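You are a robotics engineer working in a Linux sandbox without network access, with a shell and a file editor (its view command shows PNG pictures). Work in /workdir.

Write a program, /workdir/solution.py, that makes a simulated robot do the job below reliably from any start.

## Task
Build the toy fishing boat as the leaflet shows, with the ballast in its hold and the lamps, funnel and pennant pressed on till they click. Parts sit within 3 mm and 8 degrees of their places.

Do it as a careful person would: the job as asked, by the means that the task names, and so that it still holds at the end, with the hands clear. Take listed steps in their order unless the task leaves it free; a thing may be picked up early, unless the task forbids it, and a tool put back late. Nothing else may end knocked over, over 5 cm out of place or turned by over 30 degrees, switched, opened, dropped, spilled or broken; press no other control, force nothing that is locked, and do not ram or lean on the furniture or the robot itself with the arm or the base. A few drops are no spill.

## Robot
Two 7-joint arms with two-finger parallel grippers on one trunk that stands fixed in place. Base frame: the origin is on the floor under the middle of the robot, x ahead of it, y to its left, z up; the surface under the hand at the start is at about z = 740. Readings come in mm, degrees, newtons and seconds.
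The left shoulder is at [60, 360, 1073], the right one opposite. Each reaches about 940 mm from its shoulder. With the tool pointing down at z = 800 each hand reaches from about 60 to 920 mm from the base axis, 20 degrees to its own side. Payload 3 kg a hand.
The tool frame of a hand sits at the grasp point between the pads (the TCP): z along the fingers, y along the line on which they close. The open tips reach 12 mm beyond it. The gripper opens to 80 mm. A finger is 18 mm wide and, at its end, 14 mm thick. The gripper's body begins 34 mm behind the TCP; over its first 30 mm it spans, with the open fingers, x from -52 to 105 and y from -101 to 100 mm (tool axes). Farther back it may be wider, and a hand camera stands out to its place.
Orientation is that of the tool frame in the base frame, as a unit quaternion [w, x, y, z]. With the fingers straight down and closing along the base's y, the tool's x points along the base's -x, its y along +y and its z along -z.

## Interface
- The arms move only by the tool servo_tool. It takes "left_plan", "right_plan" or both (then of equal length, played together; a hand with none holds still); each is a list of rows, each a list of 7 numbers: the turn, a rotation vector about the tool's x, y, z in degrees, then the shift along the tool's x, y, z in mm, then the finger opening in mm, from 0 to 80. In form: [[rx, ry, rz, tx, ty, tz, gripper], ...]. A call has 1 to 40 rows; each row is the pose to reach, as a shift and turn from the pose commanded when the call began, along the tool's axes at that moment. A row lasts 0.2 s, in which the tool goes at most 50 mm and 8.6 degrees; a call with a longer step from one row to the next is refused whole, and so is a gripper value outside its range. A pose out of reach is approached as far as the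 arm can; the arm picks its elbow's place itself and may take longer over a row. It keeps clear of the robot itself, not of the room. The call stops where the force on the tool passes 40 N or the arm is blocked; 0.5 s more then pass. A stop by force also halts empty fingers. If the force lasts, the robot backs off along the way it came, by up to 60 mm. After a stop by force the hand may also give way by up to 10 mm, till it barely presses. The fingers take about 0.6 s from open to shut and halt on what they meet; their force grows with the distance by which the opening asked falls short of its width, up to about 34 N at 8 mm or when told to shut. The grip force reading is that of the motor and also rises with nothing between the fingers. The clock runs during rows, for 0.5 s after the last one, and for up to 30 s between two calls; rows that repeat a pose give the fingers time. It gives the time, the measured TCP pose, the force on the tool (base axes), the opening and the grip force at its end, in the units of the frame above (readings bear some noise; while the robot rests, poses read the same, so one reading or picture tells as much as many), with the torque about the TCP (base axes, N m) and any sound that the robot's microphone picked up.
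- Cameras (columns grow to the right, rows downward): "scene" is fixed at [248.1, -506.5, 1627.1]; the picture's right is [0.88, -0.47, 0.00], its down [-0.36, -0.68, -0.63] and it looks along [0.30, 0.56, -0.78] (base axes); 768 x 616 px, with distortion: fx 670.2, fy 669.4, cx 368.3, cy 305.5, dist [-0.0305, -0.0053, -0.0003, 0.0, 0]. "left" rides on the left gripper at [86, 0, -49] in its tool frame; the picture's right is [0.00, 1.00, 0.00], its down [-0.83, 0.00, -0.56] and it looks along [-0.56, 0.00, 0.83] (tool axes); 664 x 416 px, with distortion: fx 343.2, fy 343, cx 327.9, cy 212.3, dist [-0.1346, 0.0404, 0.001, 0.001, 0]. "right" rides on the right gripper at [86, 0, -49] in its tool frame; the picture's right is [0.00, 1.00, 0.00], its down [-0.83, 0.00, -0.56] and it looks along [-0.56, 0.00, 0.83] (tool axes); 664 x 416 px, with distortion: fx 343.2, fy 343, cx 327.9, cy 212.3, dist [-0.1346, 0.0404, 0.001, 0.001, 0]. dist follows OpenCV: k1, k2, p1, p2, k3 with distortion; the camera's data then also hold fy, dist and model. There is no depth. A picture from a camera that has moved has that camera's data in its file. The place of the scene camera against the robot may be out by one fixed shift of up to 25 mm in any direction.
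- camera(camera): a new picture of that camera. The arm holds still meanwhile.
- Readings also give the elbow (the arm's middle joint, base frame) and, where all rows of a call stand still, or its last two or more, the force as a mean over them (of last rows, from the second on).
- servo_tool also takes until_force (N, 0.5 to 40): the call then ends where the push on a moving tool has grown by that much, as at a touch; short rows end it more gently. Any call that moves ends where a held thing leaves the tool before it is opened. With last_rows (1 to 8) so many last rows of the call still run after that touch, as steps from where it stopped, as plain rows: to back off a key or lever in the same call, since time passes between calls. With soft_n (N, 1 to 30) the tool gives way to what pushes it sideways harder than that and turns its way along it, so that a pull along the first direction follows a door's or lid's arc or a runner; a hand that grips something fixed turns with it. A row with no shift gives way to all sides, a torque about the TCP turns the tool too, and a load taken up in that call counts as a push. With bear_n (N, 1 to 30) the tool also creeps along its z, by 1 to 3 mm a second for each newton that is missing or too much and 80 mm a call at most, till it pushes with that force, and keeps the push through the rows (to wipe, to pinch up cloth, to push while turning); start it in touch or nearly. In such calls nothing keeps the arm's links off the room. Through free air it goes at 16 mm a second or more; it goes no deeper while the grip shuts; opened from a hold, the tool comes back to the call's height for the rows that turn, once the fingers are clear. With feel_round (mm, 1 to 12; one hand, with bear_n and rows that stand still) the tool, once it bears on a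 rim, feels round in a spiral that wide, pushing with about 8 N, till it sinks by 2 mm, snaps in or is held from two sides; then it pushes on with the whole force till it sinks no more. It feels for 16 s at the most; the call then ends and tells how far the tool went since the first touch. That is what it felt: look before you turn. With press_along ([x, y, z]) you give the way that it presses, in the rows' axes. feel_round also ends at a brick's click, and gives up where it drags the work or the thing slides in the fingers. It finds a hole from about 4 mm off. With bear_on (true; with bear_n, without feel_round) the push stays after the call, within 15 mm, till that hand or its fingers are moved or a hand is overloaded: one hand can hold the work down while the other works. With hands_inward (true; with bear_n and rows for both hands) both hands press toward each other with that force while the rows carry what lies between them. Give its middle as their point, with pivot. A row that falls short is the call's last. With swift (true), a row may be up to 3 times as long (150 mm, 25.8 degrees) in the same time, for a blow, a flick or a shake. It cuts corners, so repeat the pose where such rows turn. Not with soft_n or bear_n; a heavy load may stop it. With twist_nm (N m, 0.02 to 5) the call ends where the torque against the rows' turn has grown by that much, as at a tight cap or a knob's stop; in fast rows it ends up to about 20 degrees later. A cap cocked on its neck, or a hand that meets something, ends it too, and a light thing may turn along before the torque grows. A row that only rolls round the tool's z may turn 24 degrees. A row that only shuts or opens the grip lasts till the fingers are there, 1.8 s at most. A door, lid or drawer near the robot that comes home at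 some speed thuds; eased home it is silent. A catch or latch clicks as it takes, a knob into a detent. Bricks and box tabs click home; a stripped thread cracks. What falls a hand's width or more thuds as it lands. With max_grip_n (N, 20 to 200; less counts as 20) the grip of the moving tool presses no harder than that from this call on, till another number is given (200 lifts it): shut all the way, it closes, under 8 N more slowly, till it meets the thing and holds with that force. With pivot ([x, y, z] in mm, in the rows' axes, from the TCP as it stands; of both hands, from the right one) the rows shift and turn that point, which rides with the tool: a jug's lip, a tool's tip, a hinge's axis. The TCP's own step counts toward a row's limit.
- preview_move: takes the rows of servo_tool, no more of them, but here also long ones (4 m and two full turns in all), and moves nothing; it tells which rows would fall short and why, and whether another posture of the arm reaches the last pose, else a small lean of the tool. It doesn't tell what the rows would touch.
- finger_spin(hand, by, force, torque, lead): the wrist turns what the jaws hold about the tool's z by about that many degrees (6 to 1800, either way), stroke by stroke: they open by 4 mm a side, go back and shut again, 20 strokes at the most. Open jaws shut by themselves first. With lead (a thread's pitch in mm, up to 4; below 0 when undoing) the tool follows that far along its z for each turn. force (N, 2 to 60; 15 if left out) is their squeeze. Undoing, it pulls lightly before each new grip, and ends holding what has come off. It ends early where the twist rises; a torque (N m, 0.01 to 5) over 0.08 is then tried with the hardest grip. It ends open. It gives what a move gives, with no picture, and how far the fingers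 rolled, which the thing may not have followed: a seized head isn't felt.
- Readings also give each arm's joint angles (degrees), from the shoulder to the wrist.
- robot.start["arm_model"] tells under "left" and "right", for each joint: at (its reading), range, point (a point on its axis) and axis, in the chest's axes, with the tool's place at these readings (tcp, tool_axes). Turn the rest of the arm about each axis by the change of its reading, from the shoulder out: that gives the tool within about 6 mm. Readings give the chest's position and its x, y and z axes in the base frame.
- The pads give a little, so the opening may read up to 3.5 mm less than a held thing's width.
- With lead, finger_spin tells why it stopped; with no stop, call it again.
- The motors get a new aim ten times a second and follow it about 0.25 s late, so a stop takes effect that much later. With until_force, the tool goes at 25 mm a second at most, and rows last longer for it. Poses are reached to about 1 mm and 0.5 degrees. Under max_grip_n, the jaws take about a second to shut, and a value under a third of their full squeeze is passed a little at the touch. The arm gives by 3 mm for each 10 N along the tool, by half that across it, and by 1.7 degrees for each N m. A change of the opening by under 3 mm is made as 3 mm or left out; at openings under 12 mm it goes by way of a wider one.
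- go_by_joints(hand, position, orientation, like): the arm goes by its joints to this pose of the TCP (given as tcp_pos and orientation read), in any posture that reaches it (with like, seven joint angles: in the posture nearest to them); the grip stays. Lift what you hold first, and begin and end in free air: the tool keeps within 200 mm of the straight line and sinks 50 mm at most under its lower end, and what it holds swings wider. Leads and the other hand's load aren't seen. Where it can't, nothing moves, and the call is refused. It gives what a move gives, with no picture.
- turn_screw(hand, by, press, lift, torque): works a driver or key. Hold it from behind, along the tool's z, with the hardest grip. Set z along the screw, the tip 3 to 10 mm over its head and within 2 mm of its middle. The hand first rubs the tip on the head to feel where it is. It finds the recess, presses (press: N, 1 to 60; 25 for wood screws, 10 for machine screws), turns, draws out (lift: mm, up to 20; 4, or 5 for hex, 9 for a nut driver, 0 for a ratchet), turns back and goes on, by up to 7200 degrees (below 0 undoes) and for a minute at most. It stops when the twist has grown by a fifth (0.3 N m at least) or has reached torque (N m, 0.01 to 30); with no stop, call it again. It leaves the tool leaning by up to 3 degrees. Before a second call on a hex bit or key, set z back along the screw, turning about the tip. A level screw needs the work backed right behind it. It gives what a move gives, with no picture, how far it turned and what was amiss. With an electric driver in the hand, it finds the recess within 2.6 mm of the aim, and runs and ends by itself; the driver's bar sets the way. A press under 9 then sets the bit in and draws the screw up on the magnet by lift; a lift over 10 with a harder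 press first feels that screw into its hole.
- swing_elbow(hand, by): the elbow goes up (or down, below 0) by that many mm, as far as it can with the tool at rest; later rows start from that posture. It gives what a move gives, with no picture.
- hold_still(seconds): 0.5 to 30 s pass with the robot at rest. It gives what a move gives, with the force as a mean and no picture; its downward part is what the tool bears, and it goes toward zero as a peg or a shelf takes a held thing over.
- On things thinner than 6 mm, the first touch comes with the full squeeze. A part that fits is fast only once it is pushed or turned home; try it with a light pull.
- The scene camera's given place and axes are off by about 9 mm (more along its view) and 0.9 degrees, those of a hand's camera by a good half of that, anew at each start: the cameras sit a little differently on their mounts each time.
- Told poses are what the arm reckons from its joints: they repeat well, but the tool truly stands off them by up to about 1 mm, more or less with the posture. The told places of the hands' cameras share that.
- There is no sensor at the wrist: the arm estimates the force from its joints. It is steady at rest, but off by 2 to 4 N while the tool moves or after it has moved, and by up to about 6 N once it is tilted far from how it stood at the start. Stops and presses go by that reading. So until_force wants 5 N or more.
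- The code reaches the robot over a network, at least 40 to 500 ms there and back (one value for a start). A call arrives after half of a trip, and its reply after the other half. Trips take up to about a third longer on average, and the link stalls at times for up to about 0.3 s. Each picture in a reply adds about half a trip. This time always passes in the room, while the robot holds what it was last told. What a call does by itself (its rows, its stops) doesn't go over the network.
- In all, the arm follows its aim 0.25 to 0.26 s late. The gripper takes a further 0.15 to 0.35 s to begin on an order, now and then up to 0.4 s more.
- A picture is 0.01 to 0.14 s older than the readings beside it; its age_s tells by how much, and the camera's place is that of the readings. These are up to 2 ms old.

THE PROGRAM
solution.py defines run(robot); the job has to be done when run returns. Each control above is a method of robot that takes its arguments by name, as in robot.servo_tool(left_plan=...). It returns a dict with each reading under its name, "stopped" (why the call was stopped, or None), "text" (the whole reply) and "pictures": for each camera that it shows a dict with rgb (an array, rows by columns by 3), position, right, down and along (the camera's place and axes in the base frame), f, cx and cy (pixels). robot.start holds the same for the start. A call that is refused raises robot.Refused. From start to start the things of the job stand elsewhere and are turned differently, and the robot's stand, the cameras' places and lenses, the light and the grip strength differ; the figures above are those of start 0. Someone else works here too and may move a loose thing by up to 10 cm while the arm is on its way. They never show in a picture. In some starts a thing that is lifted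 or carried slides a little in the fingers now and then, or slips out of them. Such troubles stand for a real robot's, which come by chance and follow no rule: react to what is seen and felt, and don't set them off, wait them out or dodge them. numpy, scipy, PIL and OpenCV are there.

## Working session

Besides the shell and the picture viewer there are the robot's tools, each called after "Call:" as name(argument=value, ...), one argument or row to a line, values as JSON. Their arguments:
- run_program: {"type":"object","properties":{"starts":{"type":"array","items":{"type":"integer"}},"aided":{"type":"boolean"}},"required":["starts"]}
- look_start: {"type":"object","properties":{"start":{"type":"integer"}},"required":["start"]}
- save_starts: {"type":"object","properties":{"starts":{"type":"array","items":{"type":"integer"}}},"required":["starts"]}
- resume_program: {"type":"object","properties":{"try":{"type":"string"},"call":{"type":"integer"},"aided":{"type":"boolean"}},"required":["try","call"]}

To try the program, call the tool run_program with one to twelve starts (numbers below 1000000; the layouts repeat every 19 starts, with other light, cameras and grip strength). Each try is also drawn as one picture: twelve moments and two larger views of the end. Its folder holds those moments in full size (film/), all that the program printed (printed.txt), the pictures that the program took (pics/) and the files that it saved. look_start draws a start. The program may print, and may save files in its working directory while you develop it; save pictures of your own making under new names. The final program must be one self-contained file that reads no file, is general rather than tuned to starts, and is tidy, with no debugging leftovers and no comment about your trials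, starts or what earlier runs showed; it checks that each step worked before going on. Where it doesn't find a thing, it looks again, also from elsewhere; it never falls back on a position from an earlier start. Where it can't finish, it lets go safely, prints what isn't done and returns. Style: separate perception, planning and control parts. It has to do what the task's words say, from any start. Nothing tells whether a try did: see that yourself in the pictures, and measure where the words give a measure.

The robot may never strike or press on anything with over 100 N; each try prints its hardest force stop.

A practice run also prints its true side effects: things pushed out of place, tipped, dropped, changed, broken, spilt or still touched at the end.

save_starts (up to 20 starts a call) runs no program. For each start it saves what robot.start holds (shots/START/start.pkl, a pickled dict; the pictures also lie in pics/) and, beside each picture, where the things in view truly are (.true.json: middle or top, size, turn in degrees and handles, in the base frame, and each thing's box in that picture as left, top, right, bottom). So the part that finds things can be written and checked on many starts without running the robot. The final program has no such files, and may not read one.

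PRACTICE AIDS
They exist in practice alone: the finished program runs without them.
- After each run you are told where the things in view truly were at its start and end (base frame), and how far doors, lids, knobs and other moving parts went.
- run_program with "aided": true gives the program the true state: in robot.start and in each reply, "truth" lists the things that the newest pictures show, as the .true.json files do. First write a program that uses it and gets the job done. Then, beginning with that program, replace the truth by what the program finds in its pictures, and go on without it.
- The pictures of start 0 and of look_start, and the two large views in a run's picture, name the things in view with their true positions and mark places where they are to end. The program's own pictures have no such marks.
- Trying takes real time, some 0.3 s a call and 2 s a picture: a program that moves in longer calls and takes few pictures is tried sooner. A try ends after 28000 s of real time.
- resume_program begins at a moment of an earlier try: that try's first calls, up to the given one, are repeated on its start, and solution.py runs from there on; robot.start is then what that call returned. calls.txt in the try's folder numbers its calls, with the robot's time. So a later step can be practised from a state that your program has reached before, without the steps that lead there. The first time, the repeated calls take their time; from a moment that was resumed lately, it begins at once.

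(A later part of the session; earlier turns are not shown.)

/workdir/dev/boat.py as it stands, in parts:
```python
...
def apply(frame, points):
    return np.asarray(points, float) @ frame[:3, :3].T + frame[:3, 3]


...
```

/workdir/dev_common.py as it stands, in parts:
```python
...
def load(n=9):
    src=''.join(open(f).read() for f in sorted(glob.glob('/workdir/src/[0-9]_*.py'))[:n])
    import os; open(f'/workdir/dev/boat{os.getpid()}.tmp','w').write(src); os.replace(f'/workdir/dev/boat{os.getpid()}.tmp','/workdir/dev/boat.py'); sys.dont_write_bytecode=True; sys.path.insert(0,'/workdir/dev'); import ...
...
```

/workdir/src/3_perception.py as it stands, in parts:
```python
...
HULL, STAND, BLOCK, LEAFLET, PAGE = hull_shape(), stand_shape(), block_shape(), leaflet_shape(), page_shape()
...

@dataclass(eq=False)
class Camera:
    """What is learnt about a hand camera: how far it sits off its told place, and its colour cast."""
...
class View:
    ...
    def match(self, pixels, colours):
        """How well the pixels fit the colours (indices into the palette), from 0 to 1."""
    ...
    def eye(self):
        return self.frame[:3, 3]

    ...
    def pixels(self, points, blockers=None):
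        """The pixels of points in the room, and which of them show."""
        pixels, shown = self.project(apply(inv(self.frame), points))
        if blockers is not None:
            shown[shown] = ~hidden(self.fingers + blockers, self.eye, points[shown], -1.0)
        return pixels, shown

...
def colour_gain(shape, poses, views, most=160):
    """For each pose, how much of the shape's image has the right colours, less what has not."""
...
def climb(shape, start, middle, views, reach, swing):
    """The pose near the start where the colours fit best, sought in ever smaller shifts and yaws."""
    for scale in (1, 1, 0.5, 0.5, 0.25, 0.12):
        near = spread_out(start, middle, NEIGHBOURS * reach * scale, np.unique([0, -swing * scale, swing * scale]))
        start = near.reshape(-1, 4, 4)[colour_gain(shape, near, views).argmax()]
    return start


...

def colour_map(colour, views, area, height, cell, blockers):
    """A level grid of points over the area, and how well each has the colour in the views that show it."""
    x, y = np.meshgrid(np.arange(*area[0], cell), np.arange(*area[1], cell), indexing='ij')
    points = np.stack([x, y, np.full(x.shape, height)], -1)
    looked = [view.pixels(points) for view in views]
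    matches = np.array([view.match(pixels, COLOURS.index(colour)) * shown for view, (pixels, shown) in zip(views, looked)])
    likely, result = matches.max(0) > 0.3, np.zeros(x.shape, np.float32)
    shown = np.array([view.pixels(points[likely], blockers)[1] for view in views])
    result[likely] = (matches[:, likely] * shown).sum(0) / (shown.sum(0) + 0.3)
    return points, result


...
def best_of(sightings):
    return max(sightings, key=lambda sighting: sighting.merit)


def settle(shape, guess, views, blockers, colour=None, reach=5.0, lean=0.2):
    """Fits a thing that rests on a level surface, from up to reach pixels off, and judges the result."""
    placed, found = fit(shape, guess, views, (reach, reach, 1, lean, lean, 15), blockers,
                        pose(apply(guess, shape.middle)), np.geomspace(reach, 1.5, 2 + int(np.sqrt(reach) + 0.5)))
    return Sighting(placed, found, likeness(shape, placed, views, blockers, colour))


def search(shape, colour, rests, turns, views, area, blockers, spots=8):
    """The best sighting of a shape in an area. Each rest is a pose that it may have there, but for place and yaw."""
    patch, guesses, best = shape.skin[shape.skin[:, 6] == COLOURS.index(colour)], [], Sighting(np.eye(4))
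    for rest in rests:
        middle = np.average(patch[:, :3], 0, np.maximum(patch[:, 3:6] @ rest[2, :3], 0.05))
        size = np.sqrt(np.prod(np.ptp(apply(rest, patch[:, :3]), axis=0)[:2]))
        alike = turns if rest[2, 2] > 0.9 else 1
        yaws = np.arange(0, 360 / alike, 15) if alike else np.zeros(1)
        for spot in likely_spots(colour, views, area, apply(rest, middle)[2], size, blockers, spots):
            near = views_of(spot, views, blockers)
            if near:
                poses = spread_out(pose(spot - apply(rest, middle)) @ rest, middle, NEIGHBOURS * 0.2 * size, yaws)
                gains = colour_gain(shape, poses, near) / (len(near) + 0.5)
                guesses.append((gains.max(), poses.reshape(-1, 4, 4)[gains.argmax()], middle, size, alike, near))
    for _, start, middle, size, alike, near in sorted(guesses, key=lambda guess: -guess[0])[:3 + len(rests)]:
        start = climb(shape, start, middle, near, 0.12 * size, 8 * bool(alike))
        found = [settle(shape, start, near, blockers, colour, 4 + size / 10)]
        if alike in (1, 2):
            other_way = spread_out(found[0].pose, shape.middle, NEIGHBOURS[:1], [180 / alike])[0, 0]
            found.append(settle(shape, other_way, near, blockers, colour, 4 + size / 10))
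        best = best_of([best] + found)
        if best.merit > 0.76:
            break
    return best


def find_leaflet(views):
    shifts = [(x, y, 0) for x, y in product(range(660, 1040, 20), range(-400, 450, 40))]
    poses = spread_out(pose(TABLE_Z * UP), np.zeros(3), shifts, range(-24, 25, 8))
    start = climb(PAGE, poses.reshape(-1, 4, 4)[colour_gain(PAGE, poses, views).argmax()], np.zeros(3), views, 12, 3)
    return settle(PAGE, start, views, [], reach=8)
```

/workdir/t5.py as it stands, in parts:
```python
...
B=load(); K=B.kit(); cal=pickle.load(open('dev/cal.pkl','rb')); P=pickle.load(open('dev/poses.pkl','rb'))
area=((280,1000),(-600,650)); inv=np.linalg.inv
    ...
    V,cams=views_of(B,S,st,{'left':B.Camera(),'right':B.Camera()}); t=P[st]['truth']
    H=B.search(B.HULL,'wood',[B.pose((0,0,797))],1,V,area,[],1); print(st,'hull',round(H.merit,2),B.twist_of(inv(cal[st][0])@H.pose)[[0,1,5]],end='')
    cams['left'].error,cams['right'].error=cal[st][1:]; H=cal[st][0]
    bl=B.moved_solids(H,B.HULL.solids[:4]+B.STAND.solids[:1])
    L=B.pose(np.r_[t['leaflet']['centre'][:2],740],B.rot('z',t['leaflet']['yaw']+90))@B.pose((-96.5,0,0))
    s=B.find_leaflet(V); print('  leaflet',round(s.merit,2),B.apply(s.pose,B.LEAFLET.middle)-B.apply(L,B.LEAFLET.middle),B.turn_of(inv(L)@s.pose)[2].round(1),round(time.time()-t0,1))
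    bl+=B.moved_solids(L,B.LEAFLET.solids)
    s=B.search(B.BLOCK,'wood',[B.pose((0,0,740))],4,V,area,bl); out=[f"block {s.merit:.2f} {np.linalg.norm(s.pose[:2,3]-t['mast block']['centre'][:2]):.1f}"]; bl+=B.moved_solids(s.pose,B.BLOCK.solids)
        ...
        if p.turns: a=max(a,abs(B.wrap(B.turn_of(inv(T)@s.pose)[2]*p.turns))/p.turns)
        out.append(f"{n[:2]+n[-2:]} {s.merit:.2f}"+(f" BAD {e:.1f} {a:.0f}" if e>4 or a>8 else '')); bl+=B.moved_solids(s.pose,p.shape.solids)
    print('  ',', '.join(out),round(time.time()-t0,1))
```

View /workdir/v/a.png

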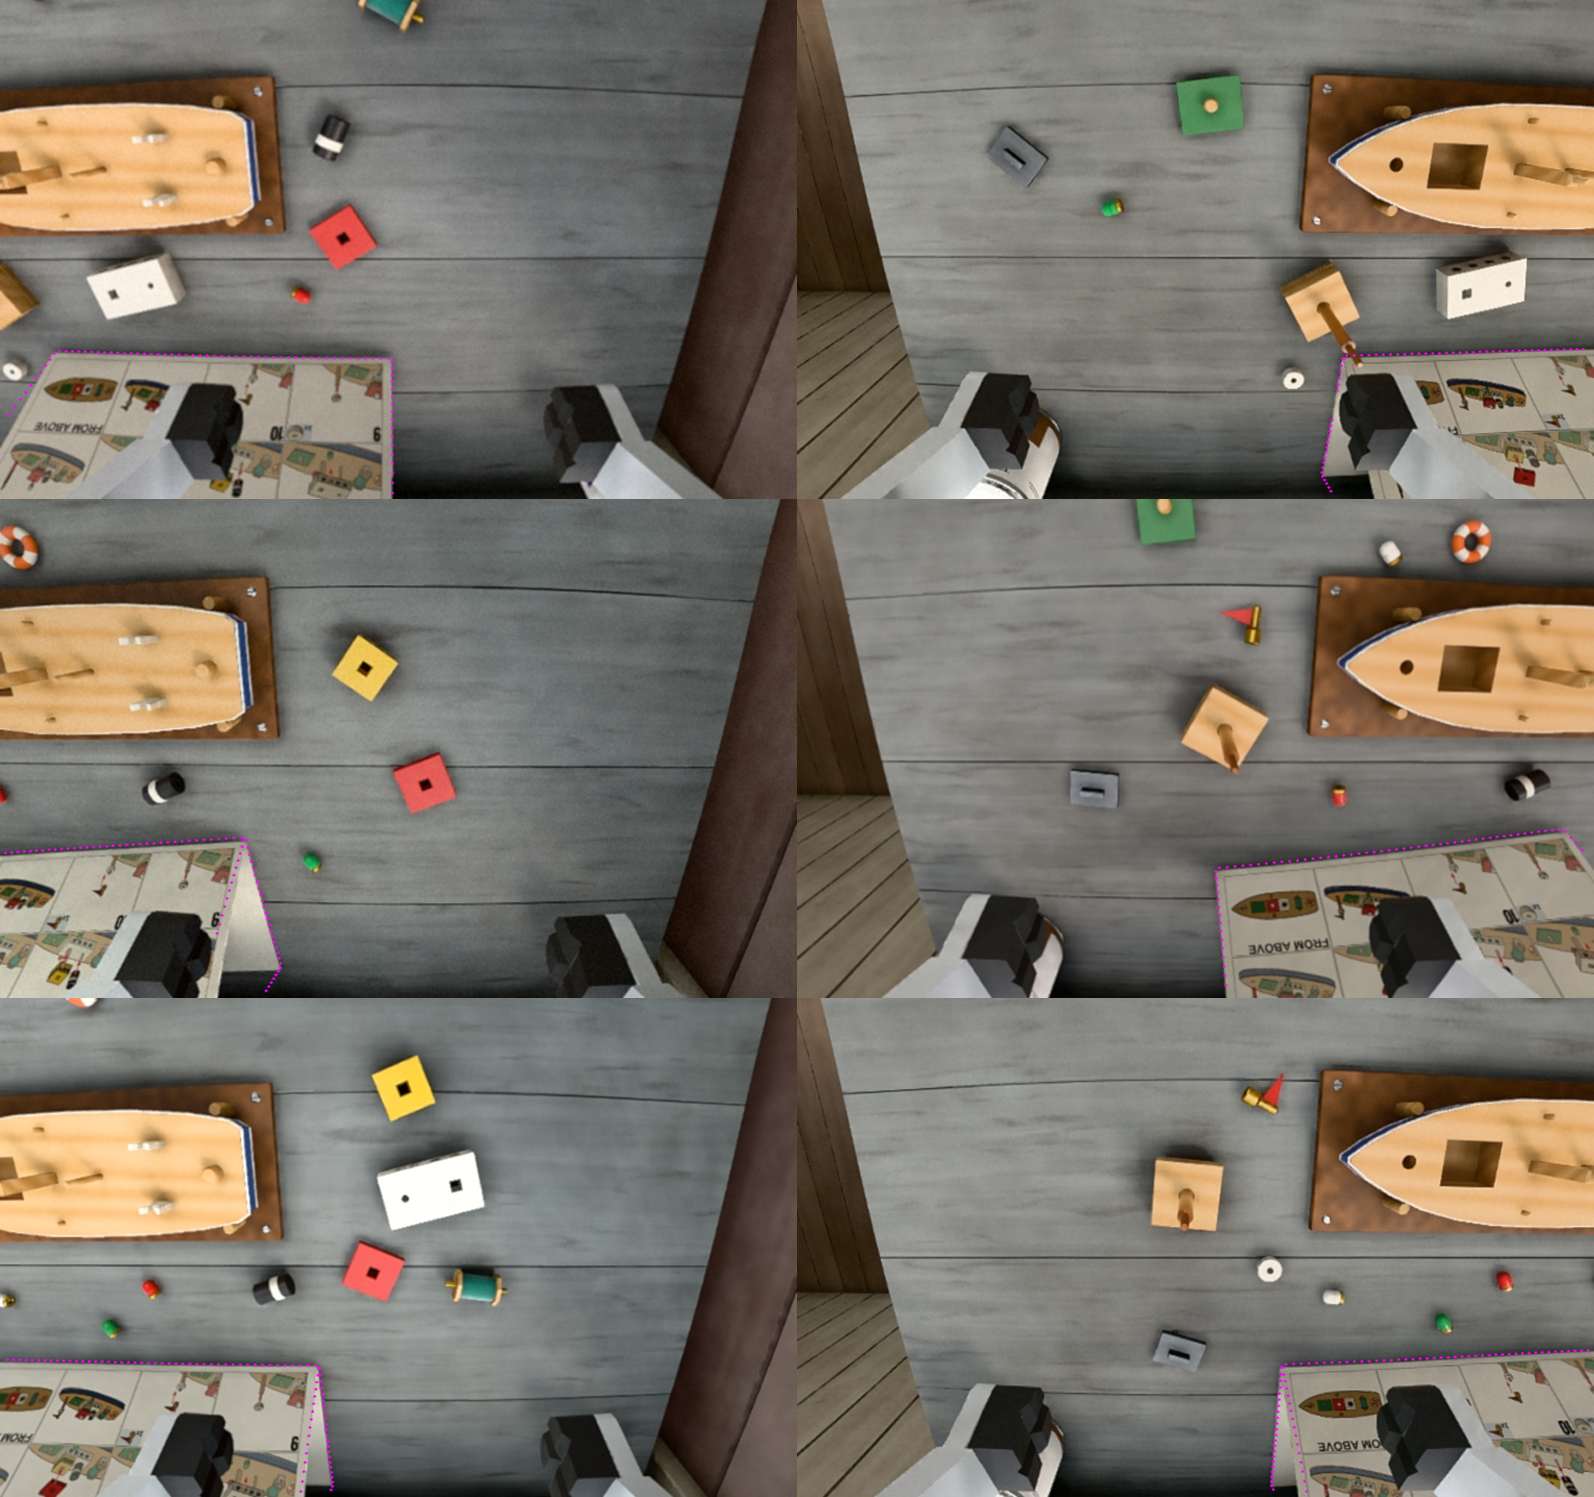

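```bash
cd /workdir && python3 - <<'EOF'
s=open('src/3_perception.py').read()
a=s.index("def colour_map"); b=s.index("@dataclass\nclass Sighting")
s=s[:a]+'''def colour_map(colour, views, area, floor, height, cell, blockers):
    """A level grid of points over the area, and how well each has the colour where no known thing is seen."""
    x, y = np.meshgrid(np.arange(*area[0], cell), np.arange(*area[1], cell), indexing='ij')
    points = np.stack([x, y, np.full(x.shape, height)], -1)
    looked = [view.pixels(points) for view in views]
    matches = np.array([view.match(pixels, COLOURS.index(colour)) * shown for view, (pixels, shown) in zip(views, looked)])
    likely, result = matches.max(0) > 0.3, np.zeros(x.shape, np.float32)
    rays = [(points[likely] - view.eye) * (view.eye[2] - floor - 2) / (view.eye[2] - height) for view in views]
    shown = np.array([view.pixels(view.eye + ray, blockers)[1] for view, ray in zip(views, rays)])
    result[likely] = (matches[:, likely] * shown).sum(0) / (shown.sum(0) + 0.3)
    return points, result


def likely_spots(points, patch, size, most=6):
    """The places where a colour map has a patch of this size, each with how much it stands out."""
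    cells = size / norm(points[1, 0] - points[0, 0])
    inner, outer = (cv2.GaussianBlur(patch, (0, 0), k * cells, borderType=cv2.BORDER_REPLICATE) for k in (0.3, 0.9))
    merit, spots = inner - outer, []
    while len(spots) < most and merit.max() > 0.03:
        spots.append((points.reshape(-1, 3)[merit.argmax()], merit.max()))
        merit[norm(points - spots[-1][0], axis=2) < size] = 0
    return spots


'''+s[b:]
s=s.replace("views, area, blockers, spots=8):","views, area, blockers):")
s=s.replace('''        for spot in likely_spots(colour, views, area, apply(rest, middle)[2], size, blockers, spots):
''','''        floor, height = apply(rest, shape.corners)[:, 2].min(), apply(rest, middle)[2]
        for spot, merit in likely_spots(*colour_map(colour, views, area, floor, height, max(3, size / 12), blockers), size):
''')
s=s.replace("gains = colour_gain(shape, poses, near) / (len(near) + 0.5)\n                guesses.append((gains.max(), poses","gains = colour_gain(shape, poses, near) / (len(near) + 0.5)\n                guesses.append((merit * gains.max(), poses")
a=s.index("    start = climb(PAGE")
s=s[:a]+'''    gains = colour_gain(PAGE, poses, views)
    starts = [climb(PAGE, poses[i, gains[i].argmax()], np.zeros(3), views, 12, 2) for i in np.argsort(-gains.max(1))[:3]]
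    return best_of(settle(PAGE, start, views, [], reach=16) for start in starts)


'''
s=s.replace("range(-24, 25, 8))","range(-20, 21, 5))")
open('src/3_perception.py','w').write(s)
s=open('t5.py').read().replace(",V,area,[],1)",",V,area,[])").replace("B.HULL.solids[:4]+B.STAND.solids[:1]","B.HULL.solids[:4]+B.STAND.solids[:1]").replace('''out.append(f"{n[:2]+n[-2:]} {s.merit:.2f}"+(f" BAD {e:.1f} {a:.0f}" if e>4 or a>8 else ''));''','''out+=[f"{n} {s.merit:.2f} BAD {e:.1f} {a:.0f}"]*int(e>4 or a>8 or s.merit<0.6);''').replace("round(time.time()-t0,1))\n    bl+=","end='')\n    bl+=")
open('t5.py','w').write(s)
EOF
(python3 t5.py 0 1 2 3 4 5 6 7 8 > dev/o1.txt &  python3 t5.py 9 10 11 12 13 14 15 16 17 18 > dev/o2.txt; wait); cat dev/o1.txt dev/o2.txt
```

```text
0 hull 0.65 [-1.    0.91  0.02]  leaflet 0.77 [ 3.74 -8.06  0.15] 0.1   block 0.87 1.0 17.0
1 hull 0.48 [-2.21 -1.95  0.84]  leaflet 0.81 [ 1.2  -6.74  1.84] -0.2   block 0.84 1.3 14.5
2 hull 0.8 [ 3.5  -0.99 -0.  ]  leaflet 0.83 [ 2.61 -7.43  2.99] 0.1   block 0.86 1.5 16.4
3 hull 0.69 [1.59 2.77 0.35]  leaflet 0.81 [ 1.92 -4.86  2.36] -0.1   block 0.90 1.0, funnel 0.58 BAD 10.4 179 14.2
4 hull 0.43 [-1.12 -2.47 -0.07]  leaflet 0.81 [3.26 2.51 1.24] 0.3   block 0.89 1.6 13.0
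5 hull 0.56 [-4.51 -0.14  0.03]  leaflet 0.83 [ 3.13 -0.14 -0.08] -0.0   block 0.87 0.7 12.2
6 hull 0.73 [-4.85  3.36  0.17]  leaflet 0.81 [ 3.09 -1.68 -0.11] 0.1   block 0.92 0.3 15.9
7 hull 0.69 [ 2.44 -0.17 -0.22]  leaflet 0.59 [-4.9  -6.73 -0.  ] -5.3   block 0.83 0.9 15.8
8 hull 0.69 [1.57 0.04 0.39]  leaflet 0.83 [ 1.81 -1.51  1.72] -0.1   block 0.84 0.3, roof lamp 0.72 BAD 1.0 12 16.6
9 hull 0.67 [-3.84  4.19  0.01]  leaflet 0.83 [ 1.89 -0.27  1.42] 0.2   block 0.90 0.8 17.0
10 hull 0.46 [ 4.48  4.15 -0.37]  leaflet 0.81 [ 4.02 -1.63 -0.03] -0.4   block 0.89 1.5 13.5
11 hull 0.76 [ 2.33  2.97 -0.13]  leaflet 0.82 [ 5.63  7.9  -0.08] 0.3   block 0.89 2.6 11.6
12 hull 0.71 [-4.91 -1.22 -0.17]  leaflet 0.83 [4.2  0.92 0.09] 0.1   block 0.87 0.8, port lamp 0.65 BAD 4.2 90 15.3
13 hull 0.74 [ 3.25 -4.11  0.2 ]  leaflet 0.84 [ 3.46 -9.45  0.09] -0.2   block 0.90 0.7 13.2
14 hull 0.57 [ 1.46 -0.01 -0.21]  leaflet 0.8 [2.35 8.89 1.01] 0.2   block 0.91 0.6 11.9
15 hull 0.73 [-1.19 -0.07 -0.05]  leaflet 0.78 [ 3.6  -1.49  0.05] -0.1   block 0.89 1.6, pennant 0.71 BAD 4.9 3 12.3
16 hull 0.51 [-1.9   6.54 -0.49]  leaflet 0.83 [ 3.37 -2.46 -0.09] 0.4   block 0.89 1.1 13.1
17 hull 0.82 [-0.37 -0.76 -0.03]  leaflet 0.86 [ 1.57 -0.13  0.07] 0.5   block 0.87 1.2, net drum 0.56 BAD 3.2 0 12.4
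18 hull 0.68 [ 0.65 -3.92 -0.37]  leaflet 0.81 [3.31 0.46 0.07] 0.2   block 0.86 0.8 15.1
```

```bash
cd /workdir && python3 -c "
import pickle
s=pickle.load(open('shots/0/start.pkl','rb')); print(s['arm_model']['left']); print([k for k in s]); 
S=pickle.load(open('runs/012_start0/shots.pkl','rb')); print([x['tag'] for x in S]); print(S[3]['o']['text'])
"; cat exp2.py; grep -h -i "stop" runs/01[2-4]*/log.txt | cut -c1-420 | head -12
```

```text
{'at': [1.89, -19.65, 0.93, 144.02, 0.39, 55.67, 2.56], 'range': [[-164.0, 164.0], [-99.0, 99.0], [-164.0, 164.0], [6.0, 174.0], [-164.0, 164.0], [-33.0, 179.0], [-209.0, 119.0]], 'point': [[60.0, 360.0, 0.0], [60.0, 360.0, 0.0], [-46.2, 363.5, 297.6], [31.4, 359.6, 325.3], [394.5, 342.8, 176.6], [394.5, 342.8, 176.6], [482.4, 338.9, 69.6]], 'axis': [[0.0, 0.0, -1.0], [0.033, 0.9995, 0.0], [0.3361, -0.0111, -0.9418], [0.0483, 0.9988, 0.0055], [-0.8246, 0.0368, 0.5646], [0.0445, 0.999, -0.0001], [0.0008, 0.0001, 1.0]], 'slides': [False, False, False, False, False, False, False], 'tcp': [482.3, 338.9, -30.4], 'tool_axes': [[-1.0, -0.0001, 0.0008], [-0.0001, 1.0, -0.0001], [-0.0008, -0.0001, -1.0]]}
['stopped', 'text', 'clock', 'left_tcp_pos', 'left_orientation', 'left_force', 'left_torque', 'left_width', 'left_grip_force', 'left_joint angles', 'left_elbow', 'right_tcp_pos', 'right_orientation', 'right_force', 'right_torque', 'right_width', 'right_grip_force', 'right_joint angles', 'right_elbow', 'chest position', 'chest axes', 'pictures', 'arm_model']
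['port lamp', 'port lamp', 'port lamp', 'port lamp', 'port lamp', 'port lamp', 'port lamp', 'g', 'g', 'g', 'g', 'g', 'g', 'g', 'port lamp', 'pennant', 'pennant', 'pennant', 'pennant', 'pennant', 'pennant', 'pennant', 'b', 'b', 'ballast weight']
clock: 72.1
left_tcp_pos: [399.7, 400.0, 1080.2]
left_orientation: [0.0, 0.0, 1.0, 0.0]
left_force: [0.1, -1.4, 1.1]
left_torque: [0.15, 0.09, 0.03]
left_width: 79.9
left_grip_force: 0.0
left_joint angles: [-2.1, -37.9, -4.2, 152.6, -2.8, 65.3, -4.2]
left_elbow: [-69.8, 361.0, 1373.1]
right_tcp_pos: [420.0, -400.6, 770.0]
right_orientation: [-0.298, -0.64, 0.643, -0.299]
right_force: [-1.9, 1.1, -1.0]
right_torque: [0.06, -0.18, 0.49]
right_width: 13.0
right_grip_force: 34.0
right_joint angles: [44.4, 26.6, -31.9, 148.5, -60.7, 40.4, -18.1]
right_elbow: [236.0, -247.9, 1324.0]
right joints allow a turn about the tool's z of: [220.0, -190.0]
chest position: [-0.0, 0.0, 1073.1]
chest axes: [[1.0, 0.0001, 0.0001], [-0.0001, 1.0, 0.0], [-0.0001, 0.0, 1.0]]
def tr(a,n):
    t=truth(a.shot(n)).get(n); 
    print(n,t and (t['centre'],t['yaw'],t['tilt'])); return t
def erect(a,c,yaw,s,t0,t1,g,n,h=16.0,spot=(430,-330),y1=90,ax=7,lie=1):
    d=rot('z',yaw)[:,0]; O=ori(yaw+180,t0); p=np.r_[c[:2]+d[:2]*s,740+h]
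    a.go([*a.T[:2,3],950],a.T[:3,:3]); a.go([*p[:2],950],O,g); a.go(p+[0,0,15],O); a.go(p,O,step=4,until_force=6); a.shot(n); a.grip(0); a.shot(n); print('w',a.o['right_width'],a.o['right_force'])
    a.go([*p[:2],880],O); a.shot(n); O=ori(y1,t1); a.go([*spot,880],O); a.go([*spot,770],O); a.shot(n); a.shift([0,0,-22],step=1,until_force=5); print('touch',a.T[:3,3],a.o['stopped'],a.extra)
    a.shot(n); a.grip(g); a.shot(n); a.shift([0,0,120],step=20); a.go([*spot,880],ori(y1)); return tr(a,n)
def run(robot):
    R=Arm(robot,'right'); L=Arm(robot,'left')
    L.go([400,400,1080],DOWN)
    for t in (0,20,35,55,62,-20,-40,-46):
        O=ori(90,t); R.go([400,-380,830],O,30)
        zz=max(12*np.cos(np.radians(t))+9*abs(np.sin(np.radians(t))),max((O@np.array(v))[2]*-1 for v in ((-52,0,-45),(95,0,-49),(105,0,-65))))
        R.go([400,-380,740+zz+6],O); R.shift([0,0,-20],step=.6,until_force=5); print(t,round(zz,1),round(R.T[2,3]-740,1),R.o['right_force'])
    R.go([400,-380,900],ori(90))
    print('truth' in R.o)
    t=erect(R,np.array([576,-337.]),30,13-10,-31,50,26,'port lamp',spot=(420,-400))
    p=np.array(t['centre']); O=ori(0)
    R.go([*p[:2],830],O,30); R.go([*p[:2],756],O,step=15); R.shot('g'); R.grip(0); R.shot('g'); print('w',R.o['right_width']); R.go([*p[:2],920],O)
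    q=np.array([610-42,100-6,798+16.]); R.go(q+[0,0,100],O); R.go(q+[0,0,25],O); R.go(q+[0,0,12],O); R.go(q+[0,0,12],O);R.shot('g')
    for f in (5,8,8,8):
        R.shift([0,0,-16],step=.6,until_force=f); print(R.T[:3,3]-q,R.o['right_force'],R.extra); R.shot('g')
        if 'click' in R.o['text']: break
    R.grip(24); R.shift([0,0,80]); tr(R,'port lamp')
    t=erect(R,np.array([576,-271.]),19,10-17.5,-31,50,24,'pennant',spot=(420,-330))
    # ballast
    O=ori(56); R.go([717,-320,950],O,20); R.go([717,-320,762],O,step=20); R.grip(0); print('w',R.o['right_width']); R.go([717,-320,950],O)
    O=ori(90); R.go([610,33,950],O); R.go([610,33,826],O); R.go([610,33,826],O); R.shot('b'); R.shift([0,0,-45],step=1.5,until_force=6); print(R.T[:3,3],R.o['right_force'],R.extra); R.shot('b')
    R.grip(9); print('w',R.o['right_width']); R.shift([0,0,100],step=15); tr(R,'ballast weight')
    save()
shift right 8.4 [ 400.2 -379.7  752.5] err [ 0.1  0.3 15. ] [0.   0.16 0.  ] F [-0.5, 1.2, -0.9] w 30.0 0.2 q [4.6, 19.6, 1.1, 160.4, 37.9, -0.4, -122.3] ["stopped in row 11 (right hand): the force on the tool changed by as much as was asked; the commanded pose now lies on the row's line, as far along as the tool got"]
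shift right 14.3 [ 400.  -380.1  754.7] err [ 0.  -0.1 14.2] [ 0.08  0.08 -0.01] F [-0.4, -0.4, 0.3] w 30.0 0.0 q [58.3, 29.6, -42.1, 161.5, 16.5, 2.1, -87.7] ["stopped in row 12 (right hand): the force on the tool changed by as much as was asked; the commanded pose now lies on the row's line, as far along as the tool got"]
shift right 19.9 [ 400.4 -380.2  754.9] err [ 0.6  0.2 13.5] [0. 0. 0.] F [0.2, 0.6, 0.1] w 30.0 0.0 q [79.0, 43.2, -51.8, 158.7, 15.0, 11.2, -75.1] ["stopped in row 13 (right hand): the force on the tool changed by as much as was asked; the commanded pose now lies on the row's line, as far along as the tool got"]
shift right 25.4 [ 399.7 -380.4  757. ] err [-0.1 -0.3 14.9] [ 0.07 -0.07  0.04] F [0.5, 1.3, 1.0] w 30.0 0.0 q [93.4, 60.2, -53.6, 152.3, 12.7, 27.6, -62.9] ["stopped in row 12 (right hand): the force on the tool changed by as much as was asked; the commanded pose now lies on the row's line, as far along as the tool got"]
shift right 31.1 [ 400.6 -380.3  764.4] err [-0.5 -0.1 14.4] [0.36 0.08 0.14] F [-0.6, 2.0, 1.3] w 30.0 0.0 q [96.6, 64.0, -54.1, 150.2, 9.7, 33.5, -59.4] ["stopped in row 15 (right hand): the force on the tool changed by as much as was asked; the commanded pose now lies on the row's line, as far along as the tool got"]
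shift right 38.2 [ 400.3 -379.6  754.5] err [ 0.   0.1 14.1] [-0.08 -0.08 -0.01] F [-1.0, 0.3, -0.4] w 30.0 0.0 q [30.4, 21.8, -30.8, 153.0, 77.8, 31.7, -163.9] ["stopped in row 12 (right hand): the force on the tool changed by as much as was asked; the commanded pose now lies on the row's line, as far along as the tool got"]
shift right 44.0 [ 400.5 -380.3  763.7] err [-0.1  0.2 14.3] [-0.08 -0.08 -0.03] F [-0.6, 0.9, 0.7] w 30.0 0.1 q [20.2, 24.4, -33.7, 149.3, 74.4, 55.2, -171.3] ["stopped in row 13 (right hand): the force on the tool changed by as much as was asked; the commanded pose now lies on the row's line, as far along as the tool got"]
shift right 49.9 [ 400.4 -379.3  773.8] err [ 0.5  0.6 13.6] [-0.18  0.03 -0.07] F [-2.6, 0.9, 1.4] w 30.0 0.0 q [17.7, 24.7, -34.5, 148.1, 71.9, 61.9, -171.4] ["stopped in row 14 (right hand): the force on the tool changed by as much as was asked; the commanded pose now lies on the row's line, as far along as the tool got"]
shift right 76.0 [ 420.4 -399.9  756.2] err [0.4 0.7 8.2] [-0.14 -0.07  0.03] F [-0.6, 1.3, 0.5] w 13.0 34.0 q [43.9, 29.5, -31.1, 147.4, -60.7, 38.9, -16.8] ["stopped in row 16 (right hand): the force on the tool changed by as much as was asked; the commanded pose now lies on the row's line, as far along as the tool got"]
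shift right 99.8 [567.9  94.  820.1] err [ 0.5  0.  10.3] [ 0.46 -0.23 -0.  ] F [0.3, -0.9, 0.7] w 13.4 34.1 q [60.1, 44.2, -21.0, 95.1, 21.1, 44.3, 29.3] ["stopped in row 14 (right hand): the force on the tool changed by as much as was asked; the commanded pose now lies on the row's line, as far along as the tool got"]
shift right 102.0 [568.   94.  820.1] err [ 0.1  0.  16. ] [0. 0. 0.] F [-0.2, -1.0, 1.3] w 13.4 34.4 q [60.0, 44.2, -20.9, 95.1, 21.1, 44.3, 29.3] ["stopped in row 8 (right hand): the force on the tool changed by as much as was asked; the commanded pose now lies on the row's line, as far along as the tool got"]
shift right 104.2 [568.   93.9 820.1] err [ 0.  -0.1 16. ] [0. 0. 0.] F [-0.1, -0.1, 0.6] w 13.4 34.3 q [60.0, 44.2, -20.8, 95.1, 21.0, 44.3, 29.3] ["stopped in row 8 (right hand): the force on the tool changed by as much as was asked; the commanded pose now lies on the row's line, as far along as the tool got"]
```

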